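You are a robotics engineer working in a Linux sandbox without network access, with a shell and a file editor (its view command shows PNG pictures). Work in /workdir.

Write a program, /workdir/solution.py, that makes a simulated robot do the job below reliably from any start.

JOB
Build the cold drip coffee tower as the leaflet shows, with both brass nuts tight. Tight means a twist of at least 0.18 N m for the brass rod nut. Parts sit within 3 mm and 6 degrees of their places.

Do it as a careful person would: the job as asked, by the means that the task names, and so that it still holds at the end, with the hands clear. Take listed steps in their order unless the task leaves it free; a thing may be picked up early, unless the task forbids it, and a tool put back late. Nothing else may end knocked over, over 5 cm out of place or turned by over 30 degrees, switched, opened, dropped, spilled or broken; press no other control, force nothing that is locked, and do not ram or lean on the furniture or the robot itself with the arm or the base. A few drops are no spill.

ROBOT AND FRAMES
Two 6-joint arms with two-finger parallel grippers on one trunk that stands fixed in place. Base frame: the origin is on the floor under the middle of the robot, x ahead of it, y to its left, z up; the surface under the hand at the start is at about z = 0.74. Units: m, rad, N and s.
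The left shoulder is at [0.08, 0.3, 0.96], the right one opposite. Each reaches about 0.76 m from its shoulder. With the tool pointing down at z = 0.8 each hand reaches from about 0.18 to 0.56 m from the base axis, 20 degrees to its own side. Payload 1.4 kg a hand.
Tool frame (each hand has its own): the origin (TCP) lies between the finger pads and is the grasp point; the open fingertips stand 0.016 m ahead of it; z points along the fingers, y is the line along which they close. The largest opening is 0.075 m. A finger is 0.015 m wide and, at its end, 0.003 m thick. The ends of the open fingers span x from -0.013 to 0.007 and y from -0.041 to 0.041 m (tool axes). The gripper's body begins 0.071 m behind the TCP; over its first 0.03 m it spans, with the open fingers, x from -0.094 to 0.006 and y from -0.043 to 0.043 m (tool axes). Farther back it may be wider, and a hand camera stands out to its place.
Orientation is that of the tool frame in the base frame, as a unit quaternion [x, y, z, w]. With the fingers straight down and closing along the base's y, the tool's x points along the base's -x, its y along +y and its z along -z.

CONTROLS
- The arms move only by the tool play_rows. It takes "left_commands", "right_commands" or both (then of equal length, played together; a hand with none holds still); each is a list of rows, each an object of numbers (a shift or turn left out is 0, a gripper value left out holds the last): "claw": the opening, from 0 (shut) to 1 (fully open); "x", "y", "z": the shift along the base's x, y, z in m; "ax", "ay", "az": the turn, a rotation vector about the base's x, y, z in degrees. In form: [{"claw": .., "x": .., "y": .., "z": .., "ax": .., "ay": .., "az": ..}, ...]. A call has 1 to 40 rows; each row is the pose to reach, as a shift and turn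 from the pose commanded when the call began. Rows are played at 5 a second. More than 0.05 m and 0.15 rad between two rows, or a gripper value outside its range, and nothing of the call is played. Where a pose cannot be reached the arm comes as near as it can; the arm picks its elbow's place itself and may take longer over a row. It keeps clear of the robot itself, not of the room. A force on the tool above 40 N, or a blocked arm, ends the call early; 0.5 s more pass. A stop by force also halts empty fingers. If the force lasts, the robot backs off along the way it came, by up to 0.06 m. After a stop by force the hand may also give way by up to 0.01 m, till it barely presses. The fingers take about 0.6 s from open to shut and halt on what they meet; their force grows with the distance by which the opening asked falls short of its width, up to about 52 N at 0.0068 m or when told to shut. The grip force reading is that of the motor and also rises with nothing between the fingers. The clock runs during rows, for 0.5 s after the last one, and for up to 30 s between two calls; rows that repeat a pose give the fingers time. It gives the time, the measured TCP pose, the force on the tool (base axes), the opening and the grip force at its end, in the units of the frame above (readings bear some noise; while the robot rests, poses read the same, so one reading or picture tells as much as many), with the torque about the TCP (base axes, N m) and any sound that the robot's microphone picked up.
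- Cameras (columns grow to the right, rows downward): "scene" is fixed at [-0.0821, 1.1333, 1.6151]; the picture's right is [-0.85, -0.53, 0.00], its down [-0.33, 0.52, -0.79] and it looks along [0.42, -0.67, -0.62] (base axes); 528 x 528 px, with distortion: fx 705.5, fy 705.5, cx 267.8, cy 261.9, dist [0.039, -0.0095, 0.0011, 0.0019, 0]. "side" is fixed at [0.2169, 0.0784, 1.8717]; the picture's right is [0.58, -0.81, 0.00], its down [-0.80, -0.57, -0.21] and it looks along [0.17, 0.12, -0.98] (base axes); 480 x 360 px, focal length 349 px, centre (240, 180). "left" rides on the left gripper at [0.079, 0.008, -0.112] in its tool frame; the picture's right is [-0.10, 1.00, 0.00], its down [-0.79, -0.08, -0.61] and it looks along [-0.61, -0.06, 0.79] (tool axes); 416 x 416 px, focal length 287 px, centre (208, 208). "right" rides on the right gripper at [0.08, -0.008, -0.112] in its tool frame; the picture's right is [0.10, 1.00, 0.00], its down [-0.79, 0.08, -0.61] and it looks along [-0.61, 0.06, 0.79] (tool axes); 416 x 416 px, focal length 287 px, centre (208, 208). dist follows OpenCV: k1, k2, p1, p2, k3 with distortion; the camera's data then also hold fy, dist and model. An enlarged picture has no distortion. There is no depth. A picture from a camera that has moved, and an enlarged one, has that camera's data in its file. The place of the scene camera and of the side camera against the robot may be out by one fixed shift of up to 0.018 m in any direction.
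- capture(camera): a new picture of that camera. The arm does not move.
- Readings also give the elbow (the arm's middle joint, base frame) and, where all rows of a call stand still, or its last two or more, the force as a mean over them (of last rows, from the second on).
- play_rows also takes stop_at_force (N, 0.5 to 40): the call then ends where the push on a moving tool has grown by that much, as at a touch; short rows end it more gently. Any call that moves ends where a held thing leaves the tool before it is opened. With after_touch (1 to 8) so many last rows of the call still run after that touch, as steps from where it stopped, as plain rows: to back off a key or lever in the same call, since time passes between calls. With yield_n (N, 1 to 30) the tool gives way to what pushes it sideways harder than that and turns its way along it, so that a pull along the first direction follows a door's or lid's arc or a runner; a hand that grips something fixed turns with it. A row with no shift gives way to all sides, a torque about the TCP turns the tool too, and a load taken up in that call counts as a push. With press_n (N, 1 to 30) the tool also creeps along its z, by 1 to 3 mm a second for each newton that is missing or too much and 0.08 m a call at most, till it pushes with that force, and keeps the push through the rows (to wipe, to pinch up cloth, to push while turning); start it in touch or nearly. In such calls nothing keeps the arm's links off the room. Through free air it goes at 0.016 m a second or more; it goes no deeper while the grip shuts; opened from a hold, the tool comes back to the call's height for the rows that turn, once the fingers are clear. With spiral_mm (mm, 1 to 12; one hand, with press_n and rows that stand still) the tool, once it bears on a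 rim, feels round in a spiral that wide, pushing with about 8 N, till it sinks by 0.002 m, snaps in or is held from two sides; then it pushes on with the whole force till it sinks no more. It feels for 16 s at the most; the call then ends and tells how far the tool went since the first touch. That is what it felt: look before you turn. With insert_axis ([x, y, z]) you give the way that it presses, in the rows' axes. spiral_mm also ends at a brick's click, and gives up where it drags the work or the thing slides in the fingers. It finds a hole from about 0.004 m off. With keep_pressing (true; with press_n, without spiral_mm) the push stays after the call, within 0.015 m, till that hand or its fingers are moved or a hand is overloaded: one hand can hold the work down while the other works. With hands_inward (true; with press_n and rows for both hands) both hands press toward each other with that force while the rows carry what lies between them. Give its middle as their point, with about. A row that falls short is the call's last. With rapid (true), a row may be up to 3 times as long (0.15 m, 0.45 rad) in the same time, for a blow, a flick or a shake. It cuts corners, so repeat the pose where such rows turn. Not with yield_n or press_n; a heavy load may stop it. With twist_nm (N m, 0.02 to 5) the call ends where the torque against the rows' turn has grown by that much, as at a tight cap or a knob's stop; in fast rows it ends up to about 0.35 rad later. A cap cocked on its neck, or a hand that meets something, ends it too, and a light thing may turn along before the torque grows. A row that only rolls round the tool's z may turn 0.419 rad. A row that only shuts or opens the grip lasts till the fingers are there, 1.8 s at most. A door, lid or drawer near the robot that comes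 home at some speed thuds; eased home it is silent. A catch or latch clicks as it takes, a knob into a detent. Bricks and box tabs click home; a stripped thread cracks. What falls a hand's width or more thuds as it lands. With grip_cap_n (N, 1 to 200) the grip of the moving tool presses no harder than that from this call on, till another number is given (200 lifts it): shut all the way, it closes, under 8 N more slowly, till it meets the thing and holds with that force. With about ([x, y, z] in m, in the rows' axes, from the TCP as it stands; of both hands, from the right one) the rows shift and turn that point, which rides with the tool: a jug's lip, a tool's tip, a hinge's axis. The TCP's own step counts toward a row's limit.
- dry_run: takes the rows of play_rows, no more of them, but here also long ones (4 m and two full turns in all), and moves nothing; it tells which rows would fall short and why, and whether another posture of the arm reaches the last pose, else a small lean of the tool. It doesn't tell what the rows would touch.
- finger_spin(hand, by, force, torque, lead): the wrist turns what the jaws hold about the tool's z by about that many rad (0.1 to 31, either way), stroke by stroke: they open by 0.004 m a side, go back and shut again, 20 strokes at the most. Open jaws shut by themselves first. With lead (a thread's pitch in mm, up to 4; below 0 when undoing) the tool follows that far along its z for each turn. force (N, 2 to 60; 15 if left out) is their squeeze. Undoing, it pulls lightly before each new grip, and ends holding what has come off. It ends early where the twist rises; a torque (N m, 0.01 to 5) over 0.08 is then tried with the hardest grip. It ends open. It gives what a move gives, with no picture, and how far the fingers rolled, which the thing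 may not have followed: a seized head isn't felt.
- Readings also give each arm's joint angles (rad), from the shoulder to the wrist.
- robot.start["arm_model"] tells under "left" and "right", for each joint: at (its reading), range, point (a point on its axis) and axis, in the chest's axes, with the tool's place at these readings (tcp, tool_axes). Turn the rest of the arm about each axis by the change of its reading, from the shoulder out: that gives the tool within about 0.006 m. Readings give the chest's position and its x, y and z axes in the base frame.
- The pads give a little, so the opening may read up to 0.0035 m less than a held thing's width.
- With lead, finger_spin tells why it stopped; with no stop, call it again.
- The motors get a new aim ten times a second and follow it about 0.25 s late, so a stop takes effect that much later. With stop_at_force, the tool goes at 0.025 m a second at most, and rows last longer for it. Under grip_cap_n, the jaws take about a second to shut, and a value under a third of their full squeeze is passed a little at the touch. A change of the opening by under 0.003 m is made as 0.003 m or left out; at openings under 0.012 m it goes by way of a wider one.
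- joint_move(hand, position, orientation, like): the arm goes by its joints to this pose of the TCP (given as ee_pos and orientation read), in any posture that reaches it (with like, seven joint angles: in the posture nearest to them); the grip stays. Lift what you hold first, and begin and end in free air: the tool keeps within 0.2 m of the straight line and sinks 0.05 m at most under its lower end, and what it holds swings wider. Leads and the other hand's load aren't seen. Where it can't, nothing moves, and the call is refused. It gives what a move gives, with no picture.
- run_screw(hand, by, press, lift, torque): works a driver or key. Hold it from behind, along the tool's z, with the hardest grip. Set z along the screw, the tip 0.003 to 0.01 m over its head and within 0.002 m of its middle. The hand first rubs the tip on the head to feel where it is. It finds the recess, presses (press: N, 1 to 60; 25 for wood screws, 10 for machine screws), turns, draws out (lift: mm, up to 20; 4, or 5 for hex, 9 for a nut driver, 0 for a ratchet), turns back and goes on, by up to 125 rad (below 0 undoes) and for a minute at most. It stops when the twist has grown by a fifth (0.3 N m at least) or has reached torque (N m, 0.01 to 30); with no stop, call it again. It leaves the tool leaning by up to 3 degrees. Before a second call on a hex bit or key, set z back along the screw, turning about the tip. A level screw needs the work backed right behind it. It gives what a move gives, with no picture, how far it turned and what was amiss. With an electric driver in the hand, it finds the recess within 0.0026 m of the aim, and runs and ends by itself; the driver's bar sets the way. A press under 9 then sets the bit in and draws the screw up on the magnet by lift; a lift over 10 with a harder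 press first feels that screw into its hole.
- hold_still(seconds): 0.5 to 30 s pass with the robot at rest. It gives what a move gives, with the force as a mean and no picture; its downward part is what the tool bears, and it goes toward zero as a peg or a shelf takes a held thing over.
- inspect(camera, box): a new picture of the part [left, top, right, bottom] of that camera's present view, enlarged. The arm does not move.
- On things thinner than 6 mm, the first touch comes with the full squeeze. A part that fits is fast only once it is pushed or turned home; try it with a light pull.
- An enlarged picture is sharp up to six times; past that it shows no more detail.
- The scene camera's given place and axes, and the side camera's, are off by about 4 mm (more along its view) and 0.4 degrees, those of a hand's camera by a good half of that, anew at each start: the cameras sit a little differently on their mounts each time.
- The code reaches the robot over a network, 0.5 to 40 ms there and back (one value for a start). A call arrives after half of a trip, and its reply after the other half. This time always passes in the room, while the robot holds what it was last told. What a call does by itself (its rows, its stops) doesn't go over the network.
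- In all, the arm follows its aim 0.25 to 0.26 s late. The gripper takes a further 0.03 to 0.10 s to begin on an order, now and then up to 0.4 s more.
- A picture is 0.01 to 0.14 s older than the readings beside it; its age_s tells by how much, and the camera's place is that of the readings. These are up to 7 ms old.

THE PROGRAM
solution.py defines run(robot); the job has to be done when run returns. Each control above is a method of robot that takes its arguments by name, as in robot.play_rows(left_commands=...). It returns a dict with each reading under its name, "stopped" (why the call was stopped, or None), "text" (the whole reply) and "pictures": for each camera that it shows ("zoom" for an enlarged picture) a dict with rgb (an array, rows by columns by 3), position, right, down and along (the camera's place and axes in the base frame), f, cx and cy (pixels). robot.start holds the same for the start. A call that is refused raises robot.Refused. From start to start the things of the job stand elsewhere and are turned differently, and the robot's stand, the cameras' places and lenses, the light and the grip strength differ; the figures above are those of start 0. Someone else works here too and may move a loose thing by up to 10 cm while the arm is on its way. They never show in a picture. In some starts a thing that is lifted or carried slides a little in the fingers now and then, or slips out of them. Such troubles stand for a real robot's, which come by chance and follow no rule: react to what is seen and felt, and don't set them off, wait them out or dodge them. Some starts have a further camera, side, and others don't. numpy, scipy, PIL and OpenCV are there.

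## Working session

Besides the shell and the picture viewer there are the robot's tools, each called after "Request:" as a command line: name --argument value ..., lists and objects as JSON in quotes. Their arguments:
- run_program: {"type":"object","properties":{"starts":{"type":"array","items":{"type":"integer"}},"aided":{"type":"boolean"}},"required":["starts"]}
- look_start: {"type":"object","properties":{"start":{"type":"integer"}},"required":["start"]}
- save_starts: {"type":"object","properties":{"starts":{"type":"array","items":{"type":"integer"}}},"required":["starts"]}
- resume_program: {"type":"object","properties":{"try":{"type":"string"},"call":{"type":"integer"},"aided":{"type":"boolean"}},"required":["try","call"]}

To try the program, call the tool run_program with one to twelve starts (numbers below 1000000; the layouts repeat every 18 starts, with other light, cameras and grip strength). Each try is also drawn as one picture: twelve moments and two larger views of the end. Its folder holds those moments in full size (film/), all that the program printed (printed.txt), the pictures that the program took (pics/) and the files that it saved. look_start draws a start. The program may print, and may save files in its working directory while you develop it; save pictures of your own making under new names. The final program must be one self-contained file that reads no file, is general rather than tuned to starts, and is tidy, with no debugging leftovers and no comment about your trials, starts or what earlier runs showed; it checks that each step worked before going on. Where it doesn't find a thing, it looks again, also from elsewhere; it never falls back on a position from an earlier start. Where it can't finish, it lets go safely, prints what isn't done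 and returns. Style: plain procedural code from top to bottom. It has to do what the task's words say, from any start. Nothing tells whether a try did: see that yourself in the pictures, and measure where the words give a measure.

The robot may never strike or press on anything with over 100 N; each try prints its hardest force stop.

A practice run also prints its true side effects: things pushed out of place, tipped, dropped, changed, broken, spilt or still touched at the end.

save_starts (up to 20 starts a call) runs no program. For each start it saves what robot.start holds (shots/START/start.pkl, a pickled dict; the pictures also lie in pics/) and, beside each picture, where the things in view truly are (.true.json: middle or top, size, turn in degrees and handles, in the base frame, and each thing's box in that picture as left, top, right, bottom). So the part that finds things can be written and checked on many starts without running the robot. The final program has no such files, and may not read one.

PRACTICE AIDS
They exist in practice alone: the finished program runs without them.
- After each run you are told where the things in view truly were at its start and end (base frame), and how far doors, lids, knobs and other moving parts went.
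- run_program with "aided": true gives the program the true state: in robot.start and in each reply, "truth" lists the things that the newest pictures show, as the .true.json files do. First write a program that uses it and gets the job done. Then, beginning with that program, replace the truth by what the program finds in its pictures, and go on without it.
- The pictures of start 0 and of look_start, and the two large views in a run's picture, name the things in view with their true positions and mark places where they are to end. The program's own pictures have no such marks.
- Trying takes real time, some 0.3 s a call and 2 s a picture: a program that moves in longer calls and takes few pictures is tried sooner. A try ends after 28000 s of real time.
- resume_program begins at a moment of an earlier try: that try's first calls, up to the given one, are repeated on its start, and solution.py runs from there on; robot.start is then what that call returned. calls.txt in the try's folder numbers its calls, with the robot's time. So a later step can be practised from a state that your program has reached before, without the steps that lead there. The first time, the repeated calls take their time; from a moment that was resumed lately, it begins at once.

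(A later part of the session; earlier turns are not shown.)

```bash
cd /workdir && ls && wc -l src/* && cat src/65_watch.py
```

```text
dev
pics
runs
shots
solution.py
src
start0
tools
    82 src/10_head.py
   178 src/20_shapes.py
   361 src/30_vision.py
   147 src/40_arm.py
   142 src/45_body.py
   202 src/50_motion.py
   303 src/60_survey.py
   189 src/65_watch.py
   159 src/70_grasp.py
   273 src/80_steps.py
   104 src/85_nuts.py
    69 src/87_check.py
   117 src/90_run.py
  2326 total
# ---------------------------------------------------------------- keeping track of the parts

def can_see(camera, thing):
    lens = lens_now(camera)
    view = hide_arms(dict(lens, camera=camera, clear=np.ones(lens["size"][::-1], np.uint8)))
    points = outline(view, thing, surroundings())[0]
    return len(points) > 0 and sample(view["clear"], project(view, points)[None]).sum() > 15


def watch(robot, thing, centre, radius):
    """Views of a ball round centre, from every camera that has some of the thing in sight."""
    return [take_view(robot, camera, centre, radius) for camera in (*HANDS, *FIXED_CAMERAS) if can_see(camera, thing)]


def tower():
    return [thing for thing in THINGS if "seat" in thing]


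def loosen_tower(shift):
    """Lets the base slide on the table by about so many mm, with what sits on it."""
    base, loose = the("base")["T"], []
    for thing in tower():
        thing["T"] = base @ thing["seat"]
        basis = np.eye(6)[:, [0, 1, 5]]
        basis[:3, 2] = np.cross(UP, thing["T"][:3, 3] - base[:3, 3])
        slack = np.array([0.5, 0.5, 0]) * (thing["kind"] != "base")
        shared = "tower", np.zeros(3), basis * [MM, MM, 0.6 * DEG] * shift
        loose.append(loosen(thing, slack, slack * is_vessel(thing), shared))
    return loose


def loosen_views(views):
    return [loosen(view, *((1.5, 0.2) if view["camera"] in HANDS else (0.3, 0))) for view in views]


def refit(views, thing, freedom, slide=0.2):
    """Fits a thing anew, and the tower, which may have slid by some mm, while the other things
    steady the views. Tells from how many sides the thing is then plainly seen: 0, 1 or 2."""
    fit(views, landmarks(), loosen_views(views) + loosen_tower(slide) + [freedom], (6, 4, 2.5, 1.5, 1.5), surroundings())
    sights = []
    for view in views:
        share, visible = support([view], thing, surroundings())
        if share > least_support(thing) + 0.05 and visible * min(1, pixels_per_mm(view, thing)) > 0.13:
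            sights.append(unit(middle_of(thing) - view["T"][:3, 3]))
    if any(np.linalg.norm(np.cross(a, b)) > 0.4 for a in sights for b in sights):
        return 2
    return int(support(views, thing, surroundings())[0] > least_support(thing))


def in_the_air(thing, shift=3):
    return loosen(thing, shift, (shift, shift, shift * shows_yaw(thing)))


def best_fit(views, thing, starts, freedom, others):
    """Fits a thing from each of some poses, and leaves it where the views bear it out best."""
    ends = []
    for start in starts:
        thing["T"] = start
        fit(views, [thing], [freedom(thing, 8)], (8, 5, 3, 2), others)
        ends.append((support(views, thing, others, 2)[0], thing["T"]))
    thing["T"] = max(ends, key=lambda end: end[0])[1]


def tower_in_place(views, least):
    shares, visible = np.transpose([support(views, thing, surroundings()) for thing in tower()
                                    if thing["kind"] in ("base", "long", "short", "yoke")])
    return (shares - least) @ visible > -0.03


def find_tower(robot):
    """Follows the tower to where it has slid."""
    base = the("base")
    before = base["T"]
    views = watch(robot, base, middle_of(base), 0.22)
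    starts = candidates(views, "base", before[:3, 3], 0.1, [])
    starts += [before @ upright(0, 0, 0, yaw * DEG) for yaw in (0, -6, 6)]
    best_fit(views, base, starts, on_table, without(surroundings(), *tower()))
    base["T"] = upright(*base["T"][:3, 3], yaw_of(before) + wrap(yaw_of(base["T"]) - yaw_of(before), np.pi))
    fit(views, tower(), loosen_tower(3), (6, 4, 2), surroundings())


def examine(robot, part, centre, slide):
    """Measures the pose of a part that is off the table against the things round centre, also if it lies
    well off where it was thought to be. Returns the views, and from how many sides it was seen."""
    views, expected = watch(robot, part, centre, 0.11), part["T"]
    sides = refit(views, part, in_the_air(part), slide)
    if not tower_in_place(views, 0.65):
        part["T"] = expected
        find_tower(robot)
        views = [dict(view, T=lens_now(view["camera"])["T"]) for view in views]
        sides = refit(views, part, in_the_air(part), 1.5)
        if not tower_in_place(views, 0.5):
            return views, 0
    if sides < 2 or support(views, part, surroundings())[0] < least_support(part) + 0.15:
        twists = np.vstack([np.eye(6), -np.eye(6)]) * np.repeat([9 * MM, 14 * DEG], 3)
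        pivot = upright(0, 0, SHAPES[part["kind"]]["height"] * 0.75)
        starts = [part["T"]] + [twisted(expected @ pivot, twist) @ inverse(pivot) for twist in twists]
        trial = dict(part)
        best_fit(views, trial, starts, in_the_air, without(surroundings(), part))
        shares = [support(views, thing, without(surroundings(), part))[0] for thing in (part, trial)]
        if shares[1] > max(shares[0] + 0.12, least_support(part) + 0.1):
            part["T"] = trial["T"]
            sides = refit(views, part, in_the_air(part))
    return views, sides


def arm_error(views, hand, point):
    """By how much the hand truly stands off its reckoned place, near a point."""
    for view in views:
        if view["camera"] == hand:
            return apply(view["T"] @ inverse(lens_now(hand)["T"]), point) - point
    return np.zeros(3)


def find_again(views, part, reach, leans=(0,)):
    """Seeks a part on the table round its last place."""
    THINGS[:] = without(THINGS, part)
    views = [dict(view) for view in views]
    fit(views, landmarks(), loosen_views(views), (6, 4, 2), surroundings())
    found = hunt(views, part["kind"], np.r_[part["T"][:2, 3], TABLE], reach, leans)
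    part.update(found or {})
    THINGS.append(part)
    return found is not None


def notice_moves(views, centre):
    """Follows loose parts near centre that someone has moved. Tells whether there were any."""
    moved = False
    for part in [t for t in loose_parts() if np.linalg.norm(t["T"][:3, 3] - centre) < 0.25]:
        before, (share, visible) = part["T"], support(views, part, surroundings(), 3)
        if visible > 0.5 and share < least_support(part) and find_again(views, part, 0.12) \
                and np.linalg.norm(twist_between(before, part["T"]) * [1, 1, 0, 0, 0, 0.06]) > 0.015:
            moved = True
        else:
            part["T"] = before
    return moved


def search_for(robot, part):
    """Looks for a lost part, upright or toppled, with all cameras, and then from other places."""
    centre, leans = np.r_[part["T"][:2, 3], TABLE], (0, *TOPPLED.get(part["kind"], ()))
    hands = sorted(HANDS, key=lambda h: -SIDE[h] * centre[1])
    park(robot, hands[1], centre[None])
    look_at(robot, hands[0], centre, bearing(hands[0], centre), 0.9)
    views = [take_view(robot, camera, centre, 0.2) for camera in (hands[0], *FIXED_CAMERAS)]
    if find_again(views, part, 0.15, leans):
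        return True
    for hand in HANDS:
        park(robot, hand)
    views = [take_mosaic(robot, camera) for camera in FIXED_CAMERAS]
    for hand in hands:
        if find_again(views, part, 2 * TABLE_REACH, leans):
            return True
        targets = [centre, centre] + [np.array([x, y * SIDE[hand], TABLE]) for x in (0.35, 0.65) for y in (0.15, 0.5)]
        for target, aside in zip(targets, (-0.9, 0.9, 0, 0, 0, 0)):
            if look_at(robot, hand, target, bearing(hand, target) + aside, 1.0):
                views.append(take_view(robot, hand))
        park(robot, hand)
    return find_again(views, part, 2 * TABLE_REACH, leans)


def check_way_up(robot, part):
    """Tells from close, low views whether a squat part that has fallen lies upside down, and notes its pose."""
    centre, views = middle_of(part), []
    hand = "left" if centre[1] > 0 else "right"
    for aside in (-0.6, 0.6):
        if look_at(robot, hand, centre, bearing(hand, centre) + aside, 0.4):
            views.append(take_view(robot, hand, centre, 0.06))
    poses = [resting(part["kind"], *centre[:2], 0, lean) for lean in (0, np.pi)]
    shares = np.zeros(2)
    for view in views:
        for i, T in enumerate(poses):
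            trial = dict(part, T=T)
            fit([view], [trial], [on_table(trial, 8)], (6, 4, 2.5, 1.5), without(THINGS, part))
            shares[i] += support([view], trial, without(THINGS, part), 0.7)[0]
    part["T"] = poses[shares.argmax()]


def recover(robot, part):
    """Finds a part anew if it is lost. Tells whether its pose is then known."""
    if part.pop("lost", False) and not search_for(robot, part):
        return False
    if part.pop("fallen", False) and part["kind"] in ("nut", "lid", "spreader") and not shows_yaw(part):
        check_way_up(robot, part)
    if part["T"][2, 3] < TABLE + 0.012 and lean_of(part["T"]) < 0.3:
        part["T"] = upright(*middle_of(part)[:2], TABLE, yaw_of(part["T"]))
    return True
```

```bash
cd /workdir && cat src/20_shapes.py src/30_vision.py
```

```text
# ---------------------------------------------------------------- shapes of the things
# A piece is a list of edge samples (point, the normals of its two faces), a list of solids (a box
# cut to a hollow cylinder: low corner, high corner, x, inner and outer radius) and a material.
# Sizes are given in mm. A thing is a dict with its kind and the pose T of its foot.

WOOD, CORK, BRASS, BLUE, RED, GREEN, GREY, STEEL, GLASS, DARK, STONE, TABLETOP, WHITE = range(13)
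ROD_X = 70 * MM
ROD_TOP = 200 * MM
LEAFLET_SLANT = 150 / 260


def lathe(profile, material, x=0.0):
    """A turned piece from its closed, anticlockwise (radius, height) profile."""
    points = np.array(profile, float)
    steps = np.roll(points, -1, 0) - points
    normals = unit(np.c_[steps[:, 1], -steps[:, 0]])
    facets = 72 if points[:, 0].max() > 20 else 36
    angles = np.arange(facets) * 2 * np.pi / facets
    half = np.pi / facets

    def swept(rz, lag=0.0):
        return np.c_[rz[0] * np.cos(angles + lag), rz[0] * np.sin(angles + lag), np.full(facets, rz[1])]

    edges, solids = [], []
    for i, (point, step) in enumerate(zip(points, steps)):
        if point[0] > 0 and normals[i - 1] @ step < 0:
            ring = np.c_[swept(point), swept(normals[i - 1]), swept(normals[i])]
            edges.append(ring[::1 if point[0] > 8 else 3])
        radius = min(point[0], point[0] + step[0])
        if radius > 0:
            count = int(abs(step[1]) / 2.5)
            for k in range(count):
                edges.append(np.c_[swept(point + step * (k + 0.5) / count),
                                   swept(normals[i], -half), swept(normals[i], half)])
            if step[1] > 0:
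                solids.append([x - radius, -radius, point[1], x + radius, radius, point[1] + step[1],
                               x, points[:, 0].min(), radius])
    edges = np.vstack(edges)
    edges[:, 0] += x
    return edges, np.array(solids), material


def block(low, high, material, axes=(0, 1, 2), bore=(0.0, 0.0)):
    """A box with its edges along the given axes, and an upright bore (x, radius)."""
    corners = np.array([low, high], float)
    edges = []
    for a in axes:
        b, c = (a + 1) % 3, (a + 2) % 3
        for along in np.arange(low[a] + 3, high[a] - 2, 3.0):
            for i, j in ((0, 0), (0, 1), (1, 0), (1, 1)):
                row = np.zeros(9)
                row[[a, b, c, 3 + b, 6 + c]] = along, corners[i, b], corners[j, c], 2 * i - 1, 2 * j - 1
                edges.append(row)
    return np.array(edges), np.array([[*low, *high, *bore, 1000.0]]), material


def sheet(corners, spacing, material, solids=()):
    """The rim of a thin, nearly flat piece, along the open line through its corners."""
    corners = np.array(corners, float)
    normal = unit(np.cross(corners, np.roll(corners, -1, 0)).sum(0))
    edges = []
    for a, b in zip(corners, corners[1:]):
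        outward = 0.01 * unit(np.cross(b - a, normal))
        count = max(2, int(np.linalg.norm(b - a) / spacing))
        edges += [np.r_[a + (b - a) * (k + 0.5) / count, outward + normal, outward - normal] for k in range(count)]
    return np.array(edges), np.array(solids).reshape(-1, 9), material


def tube(inner, outer, low, high, material, bevel=0.0, x=0.0):
    top = [(outer, high - bevel), (outer - bevel, high)] if bevel else [(outer, high)]
    return lathe([(inner, low), (outer, low), *top, (inner, high)], material, x)


def spindle(h):
    return lathe([(4.6, 0), (13, 0), (13, 7), (9.3, 11), (10.2, h / 2), (9.3, h - 11), (13, h - 7), (13, h),
                  (4.6, h)], WOOD)


def vessel(radius, height, band, colour, neck):
    return shape(radius, height, tube(radius, radius + 0.3, band, band + 4.4, colour),
                 tube(radius - 2, radius, 15, height, GLASS), tube(0, neck, 0, 15, GLASS))


def fingertip(side):
    corners = [(-24.7, 37.5, -9.6), (-15.7, 37.5, 2.9), (-3.2, 37.5, 15.7), (5.8, 37.5, 15.7), (5.8, 39.8, 15.7),
               (6.3, 43.8, -9.6)]
    return sheet(np.array(corners) * [1, side, 1], 0.7, DARK)


def shape(radius, height, *pieces):
    edges = np.vstack([p[0] for p in pieces])
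    return {"radius": radius * MM, "height": height * MM, "pieces": [p[0][:, :3] * MM for p in pieces],
            "points": edges[:, :3] * MM, "face_a": edges[:, 3:6], "face_b": edges[:, 6:9],
            "material": np.concatenate([np.full(len(p[0]), p[2]) for p in pieces]),
            "solids": np.vstack([p[1] for p in pieces]) * MM,
            "solid_material": np.concatenate([np.full(len(p[1]), p[2]) for p in pieces])}


SHAPES = {
    "leaflet": shape(290, 260,
                     sheet([(0, -212, 2), (0, 212, 2), (150, 212, 260), (150, -212, 260), (0, -212, 2)], 8, GREY,
                           [[0, -208, 6, 1, 208, 256, 0, 0, 1000], [20, -205, 0, 175, 205, 6, 0, 0, 1000]]),
                     sheet([(10, 212, 2), (190, 212, 2), (190, -212, 2), (10, -212, 2)], 16, GREY)),
    "base": shape(107, 200, block((-95, -50, 1.5), (95, 50, 19), STONE),
                  lathe([(32.1 + 2.5 * np.cos(a), 22 + 2 * np.sin(a)) for a in (np.arange(8) + 0.5) * np.pi / 4], BRASS),
                  tube(0, 3.9, 20, 200, STEEL, 0, 70), tube(0, 3.9, 20, 200, STEEL, 0, -70)),
    "mat": shape(29, 9, tube(0, 29, 0, 9, CORK, 1.5)),
    "beaker": vessel(28, 65, 49.5, RED, 28),
    "long": shape(13, 88, spindle(88)),
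    "short": shape(13, 62, spindle(62)),
    "yoke": shape(85, 10, tube(21, 34, 0, 10, WOOD, 0.8),
                  tube(4.7, 15, 0, 10, WOOD, 0.8, 70), tube(4.7, 15, 0, 10, WOOD, 0.8, -70),
                  block((27, -15, 0), (70, 15, 9.7), WOOD, (0,), (70, 4.7)),
                  block((-70, -15, 0), (-27, 15, 9.7), WOOD, (0,), (-70, 4.7))),
    "cup": vessel(27, 56, 41, GREEN, 20),
    "sieve": shape(16, 43, tube(0, 16, 0, 3, GREY), tube(0, 2, 3, 29, STEEL), tube(0, 6, 29, 43, STEEL, 2.5)),
    "spreader": shape(28, 14, tube(0, 28, 5, 14, GREY), tube(0, 23, 0, 5, GREY)),
    "nut": shape(13, 16, lathe([(0, 0), (9, 0), (9, 4), (12.5, 4), (12.5, 13), (10.5, 16), (0, 16)], BRASS)),
    "flask": vessel(28, 86, 69.4, BLUE, 20),
    "valve": shape(16, 104, tube(0, 16, 0, 11, BLUE), tube(0, 3, 11, 82, STEEL), tube(0, 6, 82, 104, BLUE, 2.5)),
    "lid": shape(29, 15, tube(8.7, 29, 5.5, 15, WOOD, 1.8), tube(8.7, 24, 0, 5.5, WOOD)),
    "trunk": shape(460, 700, block((-90, -440, 70), (155, 440, 155), DARK), tube(0, 35, 155, 700, DARK, 0, -50)),
    "fingertips": shape(50, 16, fingertip(1), fingertip(-1)),
}
# On the table, the spreader's wall mirrors its green, and what lies under the rim is lost in the shade.
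SHADED_SPREADER = shape(28, 14, tube(0, 28, 5, 14, WHITE), tube(0, 23, 0, 5, GREY))
# When the sieve lies on its side, its disc mirrors the table.
TOPPLED_SIEVE = shape(16, 43, tube(0, 16, 0, 3, STEEL), tube(0, 2, 3, 29, WHITE), tube(0, 6, 29, 43, WHITE, 2.5))
# How far a part may lean after a fall, in degrees.
TOPPLED = {"beaker": (90, 180), "cup": (90, 180), "flask": (90, 180), "nut": (90,), "long": (90,), "short": (90,),
           "sieve": (105,), "valve": (96,)}
TRUNK = {"kind": "trunk", "T": upright(0, 0)}
THINGS = []


def resting(kind, x, y, yaw, lean):
    """The pose of a thing that rests on the table, with its middle over x, y."""
    R = turn(UP * yaw) @ turn([0, lean, 0])
    foot = [x, y] - R[:2, 2] * SHAPES[kind]["height"] / 2
    return pose(R, [*foot, TABLE - (SHAPES[kind]["points"] @ R[2]).min(initial=0)])


def among_solids(thing, points):
    """Points in the axes of a thing's solids; the leaflet's slant with its board."""
    local = apply(inverse(thing["T"]), points)
    if thing["kind"] == "leaflet":
        local[..., 0] -= LEAFLET_SLANT * local[..., 2]
    return local


def gap(thing, centres, radii):
    """The distance of each ball from the thing; it is exact only up to 4 cm."""
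    form, local = SHAPES[thing["kind"]], among_solids(thing, centres)
    solids = form["solids"]
    result = np.maximum(solids[:, :3].min(0) - local, local - solids[:, 3:6].max(0)).max(-1)
    near = result - radii < 0.04
    if near.any():
        p = local[near][:, None]
        box = np.maximum(solids[:, :3] - p, p - solids[:, 3:6])
        r = np.hypot(p[..., 0] - solids[:, 6], p[..., 1])
        flat = np.maximum(box[..., :2].max(-1), np.maximum(r - solids[:, 8], solids[:, 7] - r))
        both = np.maximum(flat, box[..., 2])
        result[near] = np.where(both < 0, both, np.hypot(flat.clip(0), box[..., 2].clip(0))).min(1)
    return result - radii


def is_vessel(thing):
    return GLASS in SHAPES[thing["kind"]]["solid_material"]


def middle_of(thing):
    return apply(thing["T"], UP * SHAPES[thing["kind"]]["height"] / 2)


def without(things, *left_out):
    return [thing for thing in things if not any(thing is other for other in left_out)]


# ---------------------------------------------------------------- pictures

TABLE_TINT = {}


def ramp(x, zero, one):
    return np.clip((x - zero) / (one - zero), 0, 1)


def project(view, points):
    local = (points - view["T"][:3, 3]) @ view["T"][:3, :3]
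    return local[..., :2] / np.maximum(local[..., 2:], 0.01) * view["f"] + view["centre"]


def on_level(view, pixels, z):
    """Where the rays through these pixels reach the height z."""
    local = (np.asarray(pixels, float) - view["centre"]) / view["f"]
    rays = np.concatenate([local, np.ones_like(local[..., :1])], -1) @ view["T"][:3, :3].T
    return view["T"][:3, 3] + rays * (z - view["T"][2, 3]) / np.minimum(rays[..., 2:], -1e-3)


def sample(image, pixels, border=0.0):
    """Image values at a two-dimensional array of pixel places."""
    return cv2.remap(image, np.asarray(pixels.clip(-9, 9999), np.float32), None, cv2.INTER_LINEAR, borderValue=border)


def tint_of(rgb):
    logs = np.log(cv2.GaussianBlur(rgb, (0, 0), 0.9) + 6)
    return logs[..., 0] - logs[..., 1], logs[..., 2] - logs[..., 1]


def table_tint(rgb):
    """The commonest tint among the bright, greenish pixels; it carries a camera's colour cast."""
    a, b = tint_of(rgb.astype(np.float32))
    green = (a + b < -0.12) & (np.abs(a - b) < 0.25) & (rgb[..., 1] > 100) & (rgb[..., 1] < 245)
    tints = np.c_[a[green], b[green]]
    tint = np.median(tints, 0)
    for width in (0.06, 0.03, 0.02):
        tint = np.average(tints, 0, np.exp(-((tints - tint) ** 2).sum(1) / width ** 2) + 1e-9)
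    return tint


def material_shares(a, b, light, table_light):
    """How much each pixel looks like each material, from 0 to 255. a, b: its red and blue against the table's."""
    warm = ramp(b - a, -0.1, -0.2)
    grey = ramp(a + b, 0.07, 0.15) * ramp(a, 0.3, 0.2) * ramp(a, -0.02, 0.03) * ramp(light, 30, 50)
    tan = ramp(light / table_light, 0.72, 0.88) * ramp(b, -0.14, -0.21)
    maps = {WOOD: ramp(a, 0.15, 0.27) * ramp(b - a, -0.01, -0.07) * ramp(b + 1.6 * a, -0.4, -0.2) * (1 - tan),
            CORK: ramp(a, 0.12, 0.24) * warm * ramp(b, -0.08, -0.18) * ramp(light, 40, 65)
            * np.maximum(ramp(b + 1.3 * a, -0.4, -0.22), ramp(light, 110, 85) * ramp(a, 0.25, 0.35)),
            BRASS: ramp(a, 0.03, 0.12) * ramp(b + 1.3 * a * ramp(light, 240, 210), -0.05, -0.25),
            BLUE: ramp(b - a, 0.2, 0.42) * ramp(b, 0.12, 0.25) * ramp(light, 45, 75),
            RED: ramp(a, 0.1, 0.3) * ramp(b + 0.6 * a, -0.05, 0.08),
            GREEN: ramp(a, -0.05, -0.16) * ramp(b + 0.3 * a, 0.07, 0.0) * ramp(light, 40, 60),
            GREY: grey,
            WHITE: ramp(a + b, 0.03, 0.1) * ramp(a, 0.3, 0.2) * ramp(a, -0.03, 0.01) * ramp(light / table_light, 0.25, 0.4),
            STEEL: ramp(a, 0.35, 0.2) * ramp(np.abs(b - a), 0.4, 0.25) * ramp(light, 30, 50),
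            GLASS: ramp(b - a, 0.03, 0.07) * ramp(a, 0.05, 0.02) * ramp(light, 70, 100),
            DARK: ramp(light, 220, 70),
            STONE: np.maximum(grey, ramp(light / table_light, 0.62, 0.45) * ramp(np.hypot(a, b), 0.25, 0.15)),
            TABLETOP: ramp(np.hypot(a, b), 0.08, 0.05)}
    return {material: cv2.convertScaleAbs(share, alpha=255) for material, share in maps.items()}


def material_maps(rgb, tint):
    a, b = (part - np.float32(table) for part, table in zip(tint_of(rgb), tint))
    light = rgb.max(2)
    table_light = float(np.median(np.r_[light[np.hypot(a, b) < 0.065], np.full(500, 190)]))
    strips = [material_shares(*strip, table_light) for strip in zip(*(np.array_split(x, 8) for x in (a, b, light)))]
    return {material: np.vstack([strip[material] for strip in strips]) for material in strips[0]}


def lens_of(picture):
    axes = Rotation.from_matrix(np.c_[picture["right"], picture["down"], picture["along"]]).as_matrix()
    return {"T": pose(axes, picture["position"]), "f": picture["f"], "size": np.array(picture["rgb"].shape[1::-1]),
            "centre": np.array([picture["cx"], picture["cy"]]) - 0.5}


def make_view(picture, camera):
    """A picture made ready for fitting; "clear" marks the pixels that may be used."""
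    rgb = picture["rgb"].astype(np.float32)
    clear = np.zeros(rgb.shape[:2], np.uint8)
    clear[3:-3, 3:-3] = 1
    return dict(lens_of(picture), camera=camera, clear=clear, rgb=cv2.GaussianBlur(rgb, (0, 0), 0.7),
                maps=material_maps(rgb, TABLE_TINT[camera]))


def cover(view, centres, radii):
    """Takes the convex hull of some balls out of a view's clear part."""
    R, eye = view["T"][:3, :3], view["T"][:3, 3]
    around = np.array([(np.cos(a), np.sin(a), 0) for a in np.arange(8) * np.pi / 4]) @ R.T
    points = (centres[:, None] + np.reshape(radii, (-1, 1, 1)) * around)[(centres - eye) @ R[:, 2] > 0.03]
    if len(points):
        cv2.fillConvexPoly(view["clear"], cv2.convexHull(project(view, points.reshape(-1, 3)).astype(np.int32)), 0)


def join_tiles(tiles, whole, times):
    """One large picture from the enlarged tiles of a camera's view."""
    size = (whole["rgb"].shape[1] * times, whole["rgb"].shape[0] * times)
    joined = dict(whole, f=whole["f"] * times, cx=whole["cx"] * times, cy=whole["cy"] * times)
    total, weight = np.zeros((size[1], size[0], 3), np.float32), np.zeros((size[1], size[0], 1), np.float32)
    coarse = cv2.resize(whole["rgb"], size).astype(np.float32)
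    for tile in tiles:
        k = joined["f"] / tile["f"]
        move = np.array([[k, 0, joined["cx"] - 0.5 - k * (tile["cx"] - 0.5)],
                         [0, k, joined["cy"] - 0.5 - k * (tile["cy"] - 0.5)]])
        rgb = cv2.warpAffine(tile["rgb"], move, size, borderMode=cv2.BORDER_REPLICATE)
        inside = cv2.dilate(cv2.warpAffine(np.ones(tile["rgb"].shape[:2], np.uint8), move, size), np.ones((3, 3))) > 0
        total[inside] += rgb[inside] * np.median((coarse[inside][::50] + 1) / (rgb[inside][::50] + 1.0))
        weight[inside] += 1
    joined["rgb"] = np.where(weight > 0, total / np.maximum(weight, 1), coarse)
    return joined


# ---------------------------------------------------------------- outlines and their fit

def looks_of(thing):
    if thing["kind"] == "sieve" and lean_of(thing["T"]) > 1:
        return TOPPLED_SIEVE
    shaded = thing["kind"] == "spreader" and middle_of(thing)[2] < TABLE + 9 * MM
    return SHADED_SPREADER if shaded else SHAPES[thing["kind"]]


def crossed(thing, eye, points, material, see_through=GLASS):
    """Which sight lines from the eye through the points meet the thing: in front of
    the point, or anywhere in a piece of the same material, where no edge would show."""
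    form = looks_of(thing)
    origin = among_solids(thing, eye)
    rays = among_solids(thing, points) - origin + 1e-9
    middle = UP * form["height"] / 2 - origin
    miss = middle @ middle - (rays @ middle) ** 2 / (rays ** 2).sum(1)
    near = np.flatnonzero(miss < form["radius"] ** 2 + form["height"] ** 2 / 4)
    result = np.zeros(len(points), bool)
    if len(near) and len(form["solids"]):
        solids, ray = form["solids"], rays[near, None, :]
        one, two = (solids[:, :3] - origin) / ray, (solids[:, 3:6] - origin) / ray
        enter, leave = np.minimum(one, two).max(2).clip(0), np.maximum(one, two).min(2)
        leave = np.where(form["solid_material"] == material[near, None], leave,
                         np.minimum(leave, form["solid_material"] != see_through))
        x, y, dx, dy = origin[0] - solids[:, 6], origin[1], ray[..., 0], ray[..., 1]
        closest = np.clip(-(x * dx + y * dy) / (dx ** 2 + dy ** 2), enter, leave)
        least, first, last = (np.hypot(x + t * dx, y + t * dy) for t in (closest, enter, leave))
        result[near] = ((enter < leave) & (least < solids[:, 8]) & (np.maximum(first, last) > solids[:, 7])).any(1)
    return result


def outline(view, thing, others=()):
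    """The points of the thing's outline that the view can see, their outward normals and materials."""
    form, eye = looks_of(thing), view["T"][:3, 3]
    sight = apply(inverse(thing["T"]), eye) - form["points"]
    a, b = (sight * form["face_a"]).sum(1), (sight * form["face_b"]).sum(1)
    rim = a * b < 0
    normals = unit(np.abs(b[rim, None]) * form["face_a"][rim] + np.abs(a[rim, None]) * form["face_b"][rim])
    points, normals, material = apply(thing["T"], form["points"][rim]), normals @ thing["T"][:3, :3].T, form["material"][rim]
    seen = (points[:, 2] > TABLE + 4.5 * MM) | (material != GREY) | (form is not SHADED_SPREADER)
    for other in [thing] + without(others, thing):
        seen &= ~crossed(other, eye, points + normals * 0.7 * MM, material)
    return points[seen], normals[seen], material[seen]


def by_material(view, material, pixels):
    """Each row of pixel places looked up in the map of its own material."""
    values = np.zeros(pixels.shape[:2], np.float32)
    for m in np.unique(material):
        values[material == m] = sample(view["maps"][m], pixels[material == m]) * np.float32(1 / 255)
    return values


def contrast(view, edge, shifts, depth):
    """For each shift of an outline, the share of its points that have their material
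    just inside and something else just outside."""
    points, normals, material = thinned([part[edge[2] != STEEL] for part in edge], 60)
    if len(points) == 0:
        return np.zeros(len(shifts))
    R, eye = view["T"][:3, :3], view["T"][:3, 3]
    lens = R @ np.array([[view["f"], 0, 0], [0, view["f"], 0], [*view["centre"], 1]])
    inward = np.where(np.isin(material, (RED, GREEN, BLUE, BRASS)), 1.5 * MM, depth)[:, None]
    sides = []
    for offset in (-inward, depth):
        u, v, w = (np.add.outer(a, b, dtype=np.float32)
                   for a, b in zip(((points + offset * normals - eye) @ lens).T, (shifts @ lens).T))
        sides.append(cv2.merge([u / w.clip(0.01), v / w.clip(0.01)]))
    clear = sample(view["clear"], sides[0])
    change = np.maximum(by_material(view, material, sides[0]) - by_material(view, material, sides[1]), 0)
    return (change * clear).sum(0) / np.maximum(clear.sum(0), 0.8 * len(points))


def find_edges(view, edge, reach):
    """Seeks each outline point's edge along its normal, up to reach pixels away."""
    points, normals, material = edge
    places = project(view, points)
    clear = sample(view["clear"], places[None])[0] > 0 if len(points) else np.zeros(0, bool)
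    if not clear.any():
        return None
    points, normals, material, places = points[clear], normals[clear], material[clear], places[clear]
    outward = unit(project(view, points + normals * 1e-4) - places)
    steps = np.arange(-reach - 4, reach + 5)
    line = places[:, None] + steps[:, None] * outward[:, None]
    beside = 1.5 * outward[:, None, ::-1] * [1, -1]
    colour = sum(sample(view["rgb"], line + k * beside) for k in (-1, 0, 1)) / 3
    slope = np.linalg.norm(colour[:, 4:-2] - colour[:, 2:-4], axis=2) / 2
    member = by_material(view, material, line)
    inside = np.maximum(member[:, 1:-7], (member[:, 2:-6] + member[:, 3:-5]) / 2)
    outside = np.minimum(member[:, 7:-1], member[:, 8:])
    change = np.maximum(inside - outside * np.where(np.isin(material, (GREY, WHITE, STONE)), 0.7, 1)[:, None],
                        0.35 * inside * ramp(slope[:, 1:-1], 6, 12) * (material[:, None] != GLASS))
    # Steel mirrors its surroundings: any edge will do, but not so far off as a rod's other side.
    close = np.abs(steps[4:-4]) < 1 + 2.2 * MM * view["f"] / np.linalg.norm(points - view["T"][:3, 3], axis=1)[:, None]
    change = np.where(material[:, None] == STEEL, 0.6 * inside * close, change)
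    peak = (slope[:, 1:-1] >= slope[:, :-2]) & (slope[:, 1:-1] > slope[:, 2:]) & (slope[:, 1:-1] > 3) & (change > 0.25)
    score = peak * sample(view["clear"], line[:, 4:-4]) * change * np.sqrt(slope[:, 1:-1])
    best = (score / (1 + (steps[4:-4] / reach) ** 2)).argmax(1)
    rows = np.arange(len(best))
    before, top, after = (slope[rows, best + k] for k in range(3))
    offset = best - reach + 0.5 * (after - before) / np.maximum(2 * top - before - after, 1e-3)
    found = score[rows, best] > 0
    return {"points": points[found], "outward": outward[found], "material": material[found], "asked": len(points),
            "offset": offset[found], "pixels": (places + offset[:, None] * outward)[found]}


def edge_equations(view, thing, match, scale):
    """Robust normal equations for the twists of the thing and of the camera."""
    points = apply(thing["T"], match["local"])
    R, eye = view["T"][:3, :3], view["T"][:3, 3]
    local = (points - eye) @ R
    outward = match["outward"]
    error = ((match["pixels"] - project(view, points)) * outward).sum(1)
    pull = np.c_[outward, -(outward * local[:, :2]).sum(1) / local[:, 2]] @ R.T * view["f"] / local[:, 2:]
    J = np.c_[pull, np.cross(points - thing["T"][:3, 3], pull), -pull, -np.cross(points - eye, pull)]
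    noise = 1.5 ** 2 + (0.6 * MM * view["f"] / local[:, 2]) ** 2
    weight = 1 / (1 + (error / scale) ** 2) ** 2 / noise
    return (J.T * weight) @ J, (J.T * weight) @ error


def loosen(node, shift=0, angle=0, shared=None):
    """Lets a fit move a view or thing by about shift (mm) and angle (degrees), and by unknowns that it
    shares with others: shared = (their name, their values so far, its twist for a unit change of each)."""
    spread = np.r_[np.broadcast_to(shift, 3) * MM, np.broadcast_to(angle, 3) * DEG]
    return {"node": node, "home": node["T"].copy(), "own": np.diag(spread)[:, spread > 0], "shared": shared}


def match_edges(views, things, reach, others):
    matches = []
    for view in views:
        hiding = [thing for thing in without(others, *things) + things if thing is TRUNK or in_sight(view, thing)]
        for thing in things:
            if in_sight(view, thing):
                pixels = max(2, int(round(reach * pixels_per_mm(view, thing))))
                match = find_edges(view, outline(view, thing, hiding), pixels)
                if match and len(match["points"]) > 3:
                    match["local"] = apply(inverse(thing["T"]), match["points"])
                    matches.append((view, thing, match, pixels))
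    return matches


def fit(views, things, loose, reaches, others=()):
    """Moves the loose views and things till the outlines lie on the pictures' edges.
    reaches: how far (mm) each round seeks the edges. Returns the changes of the shared unknowns."""
    prior, shared, links = np.zeros(0), {}, {}
    for item in loose:
        index, basis = len(prior) + np.arange(item["own"].shape[1]), item["own"]
        prior = np.r_[prior, np.zeros(len(index))]
        if item["shared"]:
            name, values, common = item["shared"]
            if name not in shared:
                shared[name] = len(prior) + np.arange(len(values))
                prior = np.r_[prior, -values]
            index, basis = np.r_[index, shared[name]], np.c_[basis, common]
        links[id(item["node"])] = index, basis
    fixed = np.zeros(0, int), np.zeros((6, 0))
    x = np.zeros(len(prior))
    for reach in reaches:
        matches = match_edges(views, things, reach, others)
        for share in (1.0, 0.6, 0.45):
            H, g = np.eye(len(prior)), prior.copy()
            moved = {id(item["node"]): twist_between(item["home"], item["node"]["T"]) for item in loose}
            for view, thing, match, pixels in matches:
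                (i, A), (j, B) = links.get(id(thing), fixed), links.get(id(view), fixed)
                basis, index = np.block([[A, np.zeros_like(B)], [np.zeros_like(A), B]]), np.r_[i, j]
                normal, gradient = edge_equations(view, thing, match, share * pixels)
                so_far = np.r_[moved.get(id(thing), np.zeros(6)), moved.get(id(view), np.zeros(6))]
                H[np.ix_(index, index)] += basis.T @ normal @ basis
                g[index] += basis.T @ (gradient + normal @ so_far)
            x = np.linalg.solve(H, g)
            for item in loose:
                index, basis = links[id(item["node"])]
                item["node"]["T"] = twisted(item["home"], basis @ x[index])
    return {name: x[index] for name, index in shared.items()}


def pixels_per_mm(view, thing):
    return view["f"] * MM / np.linalg.norm(middle_of(thing) - view["T"][:3, 3])


def in_sight(view, thing):
    corners = apply(thing["T"], SHAPES[thing["kind"]]["points"][::11])
    return sample(view["clear"], project(view, corners)[None]).any()


def support(views, thing, others=(), within=1.2):
    """The share of a thing's visible outline, glass aside, that lies within so many mm of an edge, and how much
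    of it is visible, in whole outlines. Sharper views count for more, and what is missed behind glass for less."""
    good, asked, visible = 0.0, 1e-9, 0.0
    for view in [view for view in views if in_sight(view, thing)]:
        eye, scale, edge = view["T"][:3, 3], pixels_per_mm(view, thing), outline(view, thing, others)
        tolerance = max(1.5, within * scale)
        # A vessel's band vanishes when seen end-on.
        breadth = np.linalg.norm(np.cross(unit(middle_of(thing) - eye), thing["T"][:3, 2])) if is_vessel(thing) else 1
        weight = min(scale * breadth, 1.5) ** 2
        veiled = np.zeros(len(edge[0]), bool)
        for vessel in filter(is_vessel, [thing, *others]):
            veiled |= crossed(vessel, eye, edge[0] + edge[1] * 0.7 * MM, edge[2], None)
        for chosen, blame in ((~veiled, 1.0), (veiled, 0.25)):
            match = find_edges(view, [part[chosen & (edge[2] != GLASS)] for part in edge], int(2 * tolerance))
            if match:
                hits = (np.abs(match["offset"]) < tolerance).sum()
                good += weight * hits
                asked += weight * (hits + blame * (match["asked"] - hits))
                visible += match["asked"] / (outline(view, thing)[2] != GLASS).sum()
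    return good / asked, visible


def grid(reach, step, u=(1.0, 0, 0), v=(0, 1.0, 0)):
    """Shifts that cover a disc in the plane of u and v."""
    ticks = np.arange(-int(reach / step), int(reach / step) + 1) * step
    a, b = (t.ravel() for t in np.meshgrid(ticks, ticks))
    keep = np.hypot(a, b) <= reach * 1.05
    return a[keep, None] * np.array(u) + b[keep, None] * np.array(v)


def thinned(edge, count):
    keep = np.argsort(np.arange(len(edge[0])) * 0.618034 % 1)[:count]
    return tuple(part[keep] for part in edge)


def aim_view(view, things, reach, rolls=(0,)):
    """Turns a camera by up to reach degrees, to where the things' outlines suit its picture best."""
    edges = [outline(view, thing, things) for thing in things]
    points, normals, material = (np.concatenate(parts) for parts in zip(*edges))
    eye, R = view["T"][:3, 3], view["T"][:3, :3]
    margin = reach * DEG * view["f"]
    places = project(view, points)
    keep = (material != STEEL) & (places > -margin).all(1) & (places < view["size"] + margin).all(1)
    if keep.sum() < 20:
        return
    points, normals, material = thinned((points[keep], normals[keep], material[keep]), 400)
    step = min(0.4, reach / 8) * DEG
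    turns = np.vstack([grid(reach * DEG, step, R[:, 0], R[:, 1]) + R[:, 2] * roll * DEG for roll in rolls])
    scores = []
    for batch in np.array_split(turns, len(turns) // 1000 + 1):
        axes = (Rotation.from_rotvec(batch).as_matrix() @ R).astype(np.float32)
        sides = []
        for depth in (-2 * MM, 2.5 * MM):
            local = ((points + depth * normals - eye).astype(np.float32) @ axes).transpose(1, 0, 2)
            sides.append(local[..., :2] / np.maximum(local[..., 2:], 0.01) * view["f"] + view["centre"])
        change = np.maximum(by_material(view, material, sides[0]) - by_material(view, material, sides[1]), 0)
        scores.append(((change - 0.15) * sample(view["clear"], sides[0])).sum(0))
    scores = np.concatenate(scores) - 5 * (np.linalg.norm(turns, axis=1) / (reach * DEG)) ** 2
    view["T"] = twisted(view["T"], np.r_[0, 0, 0, turns[scores.argmax()]])
```

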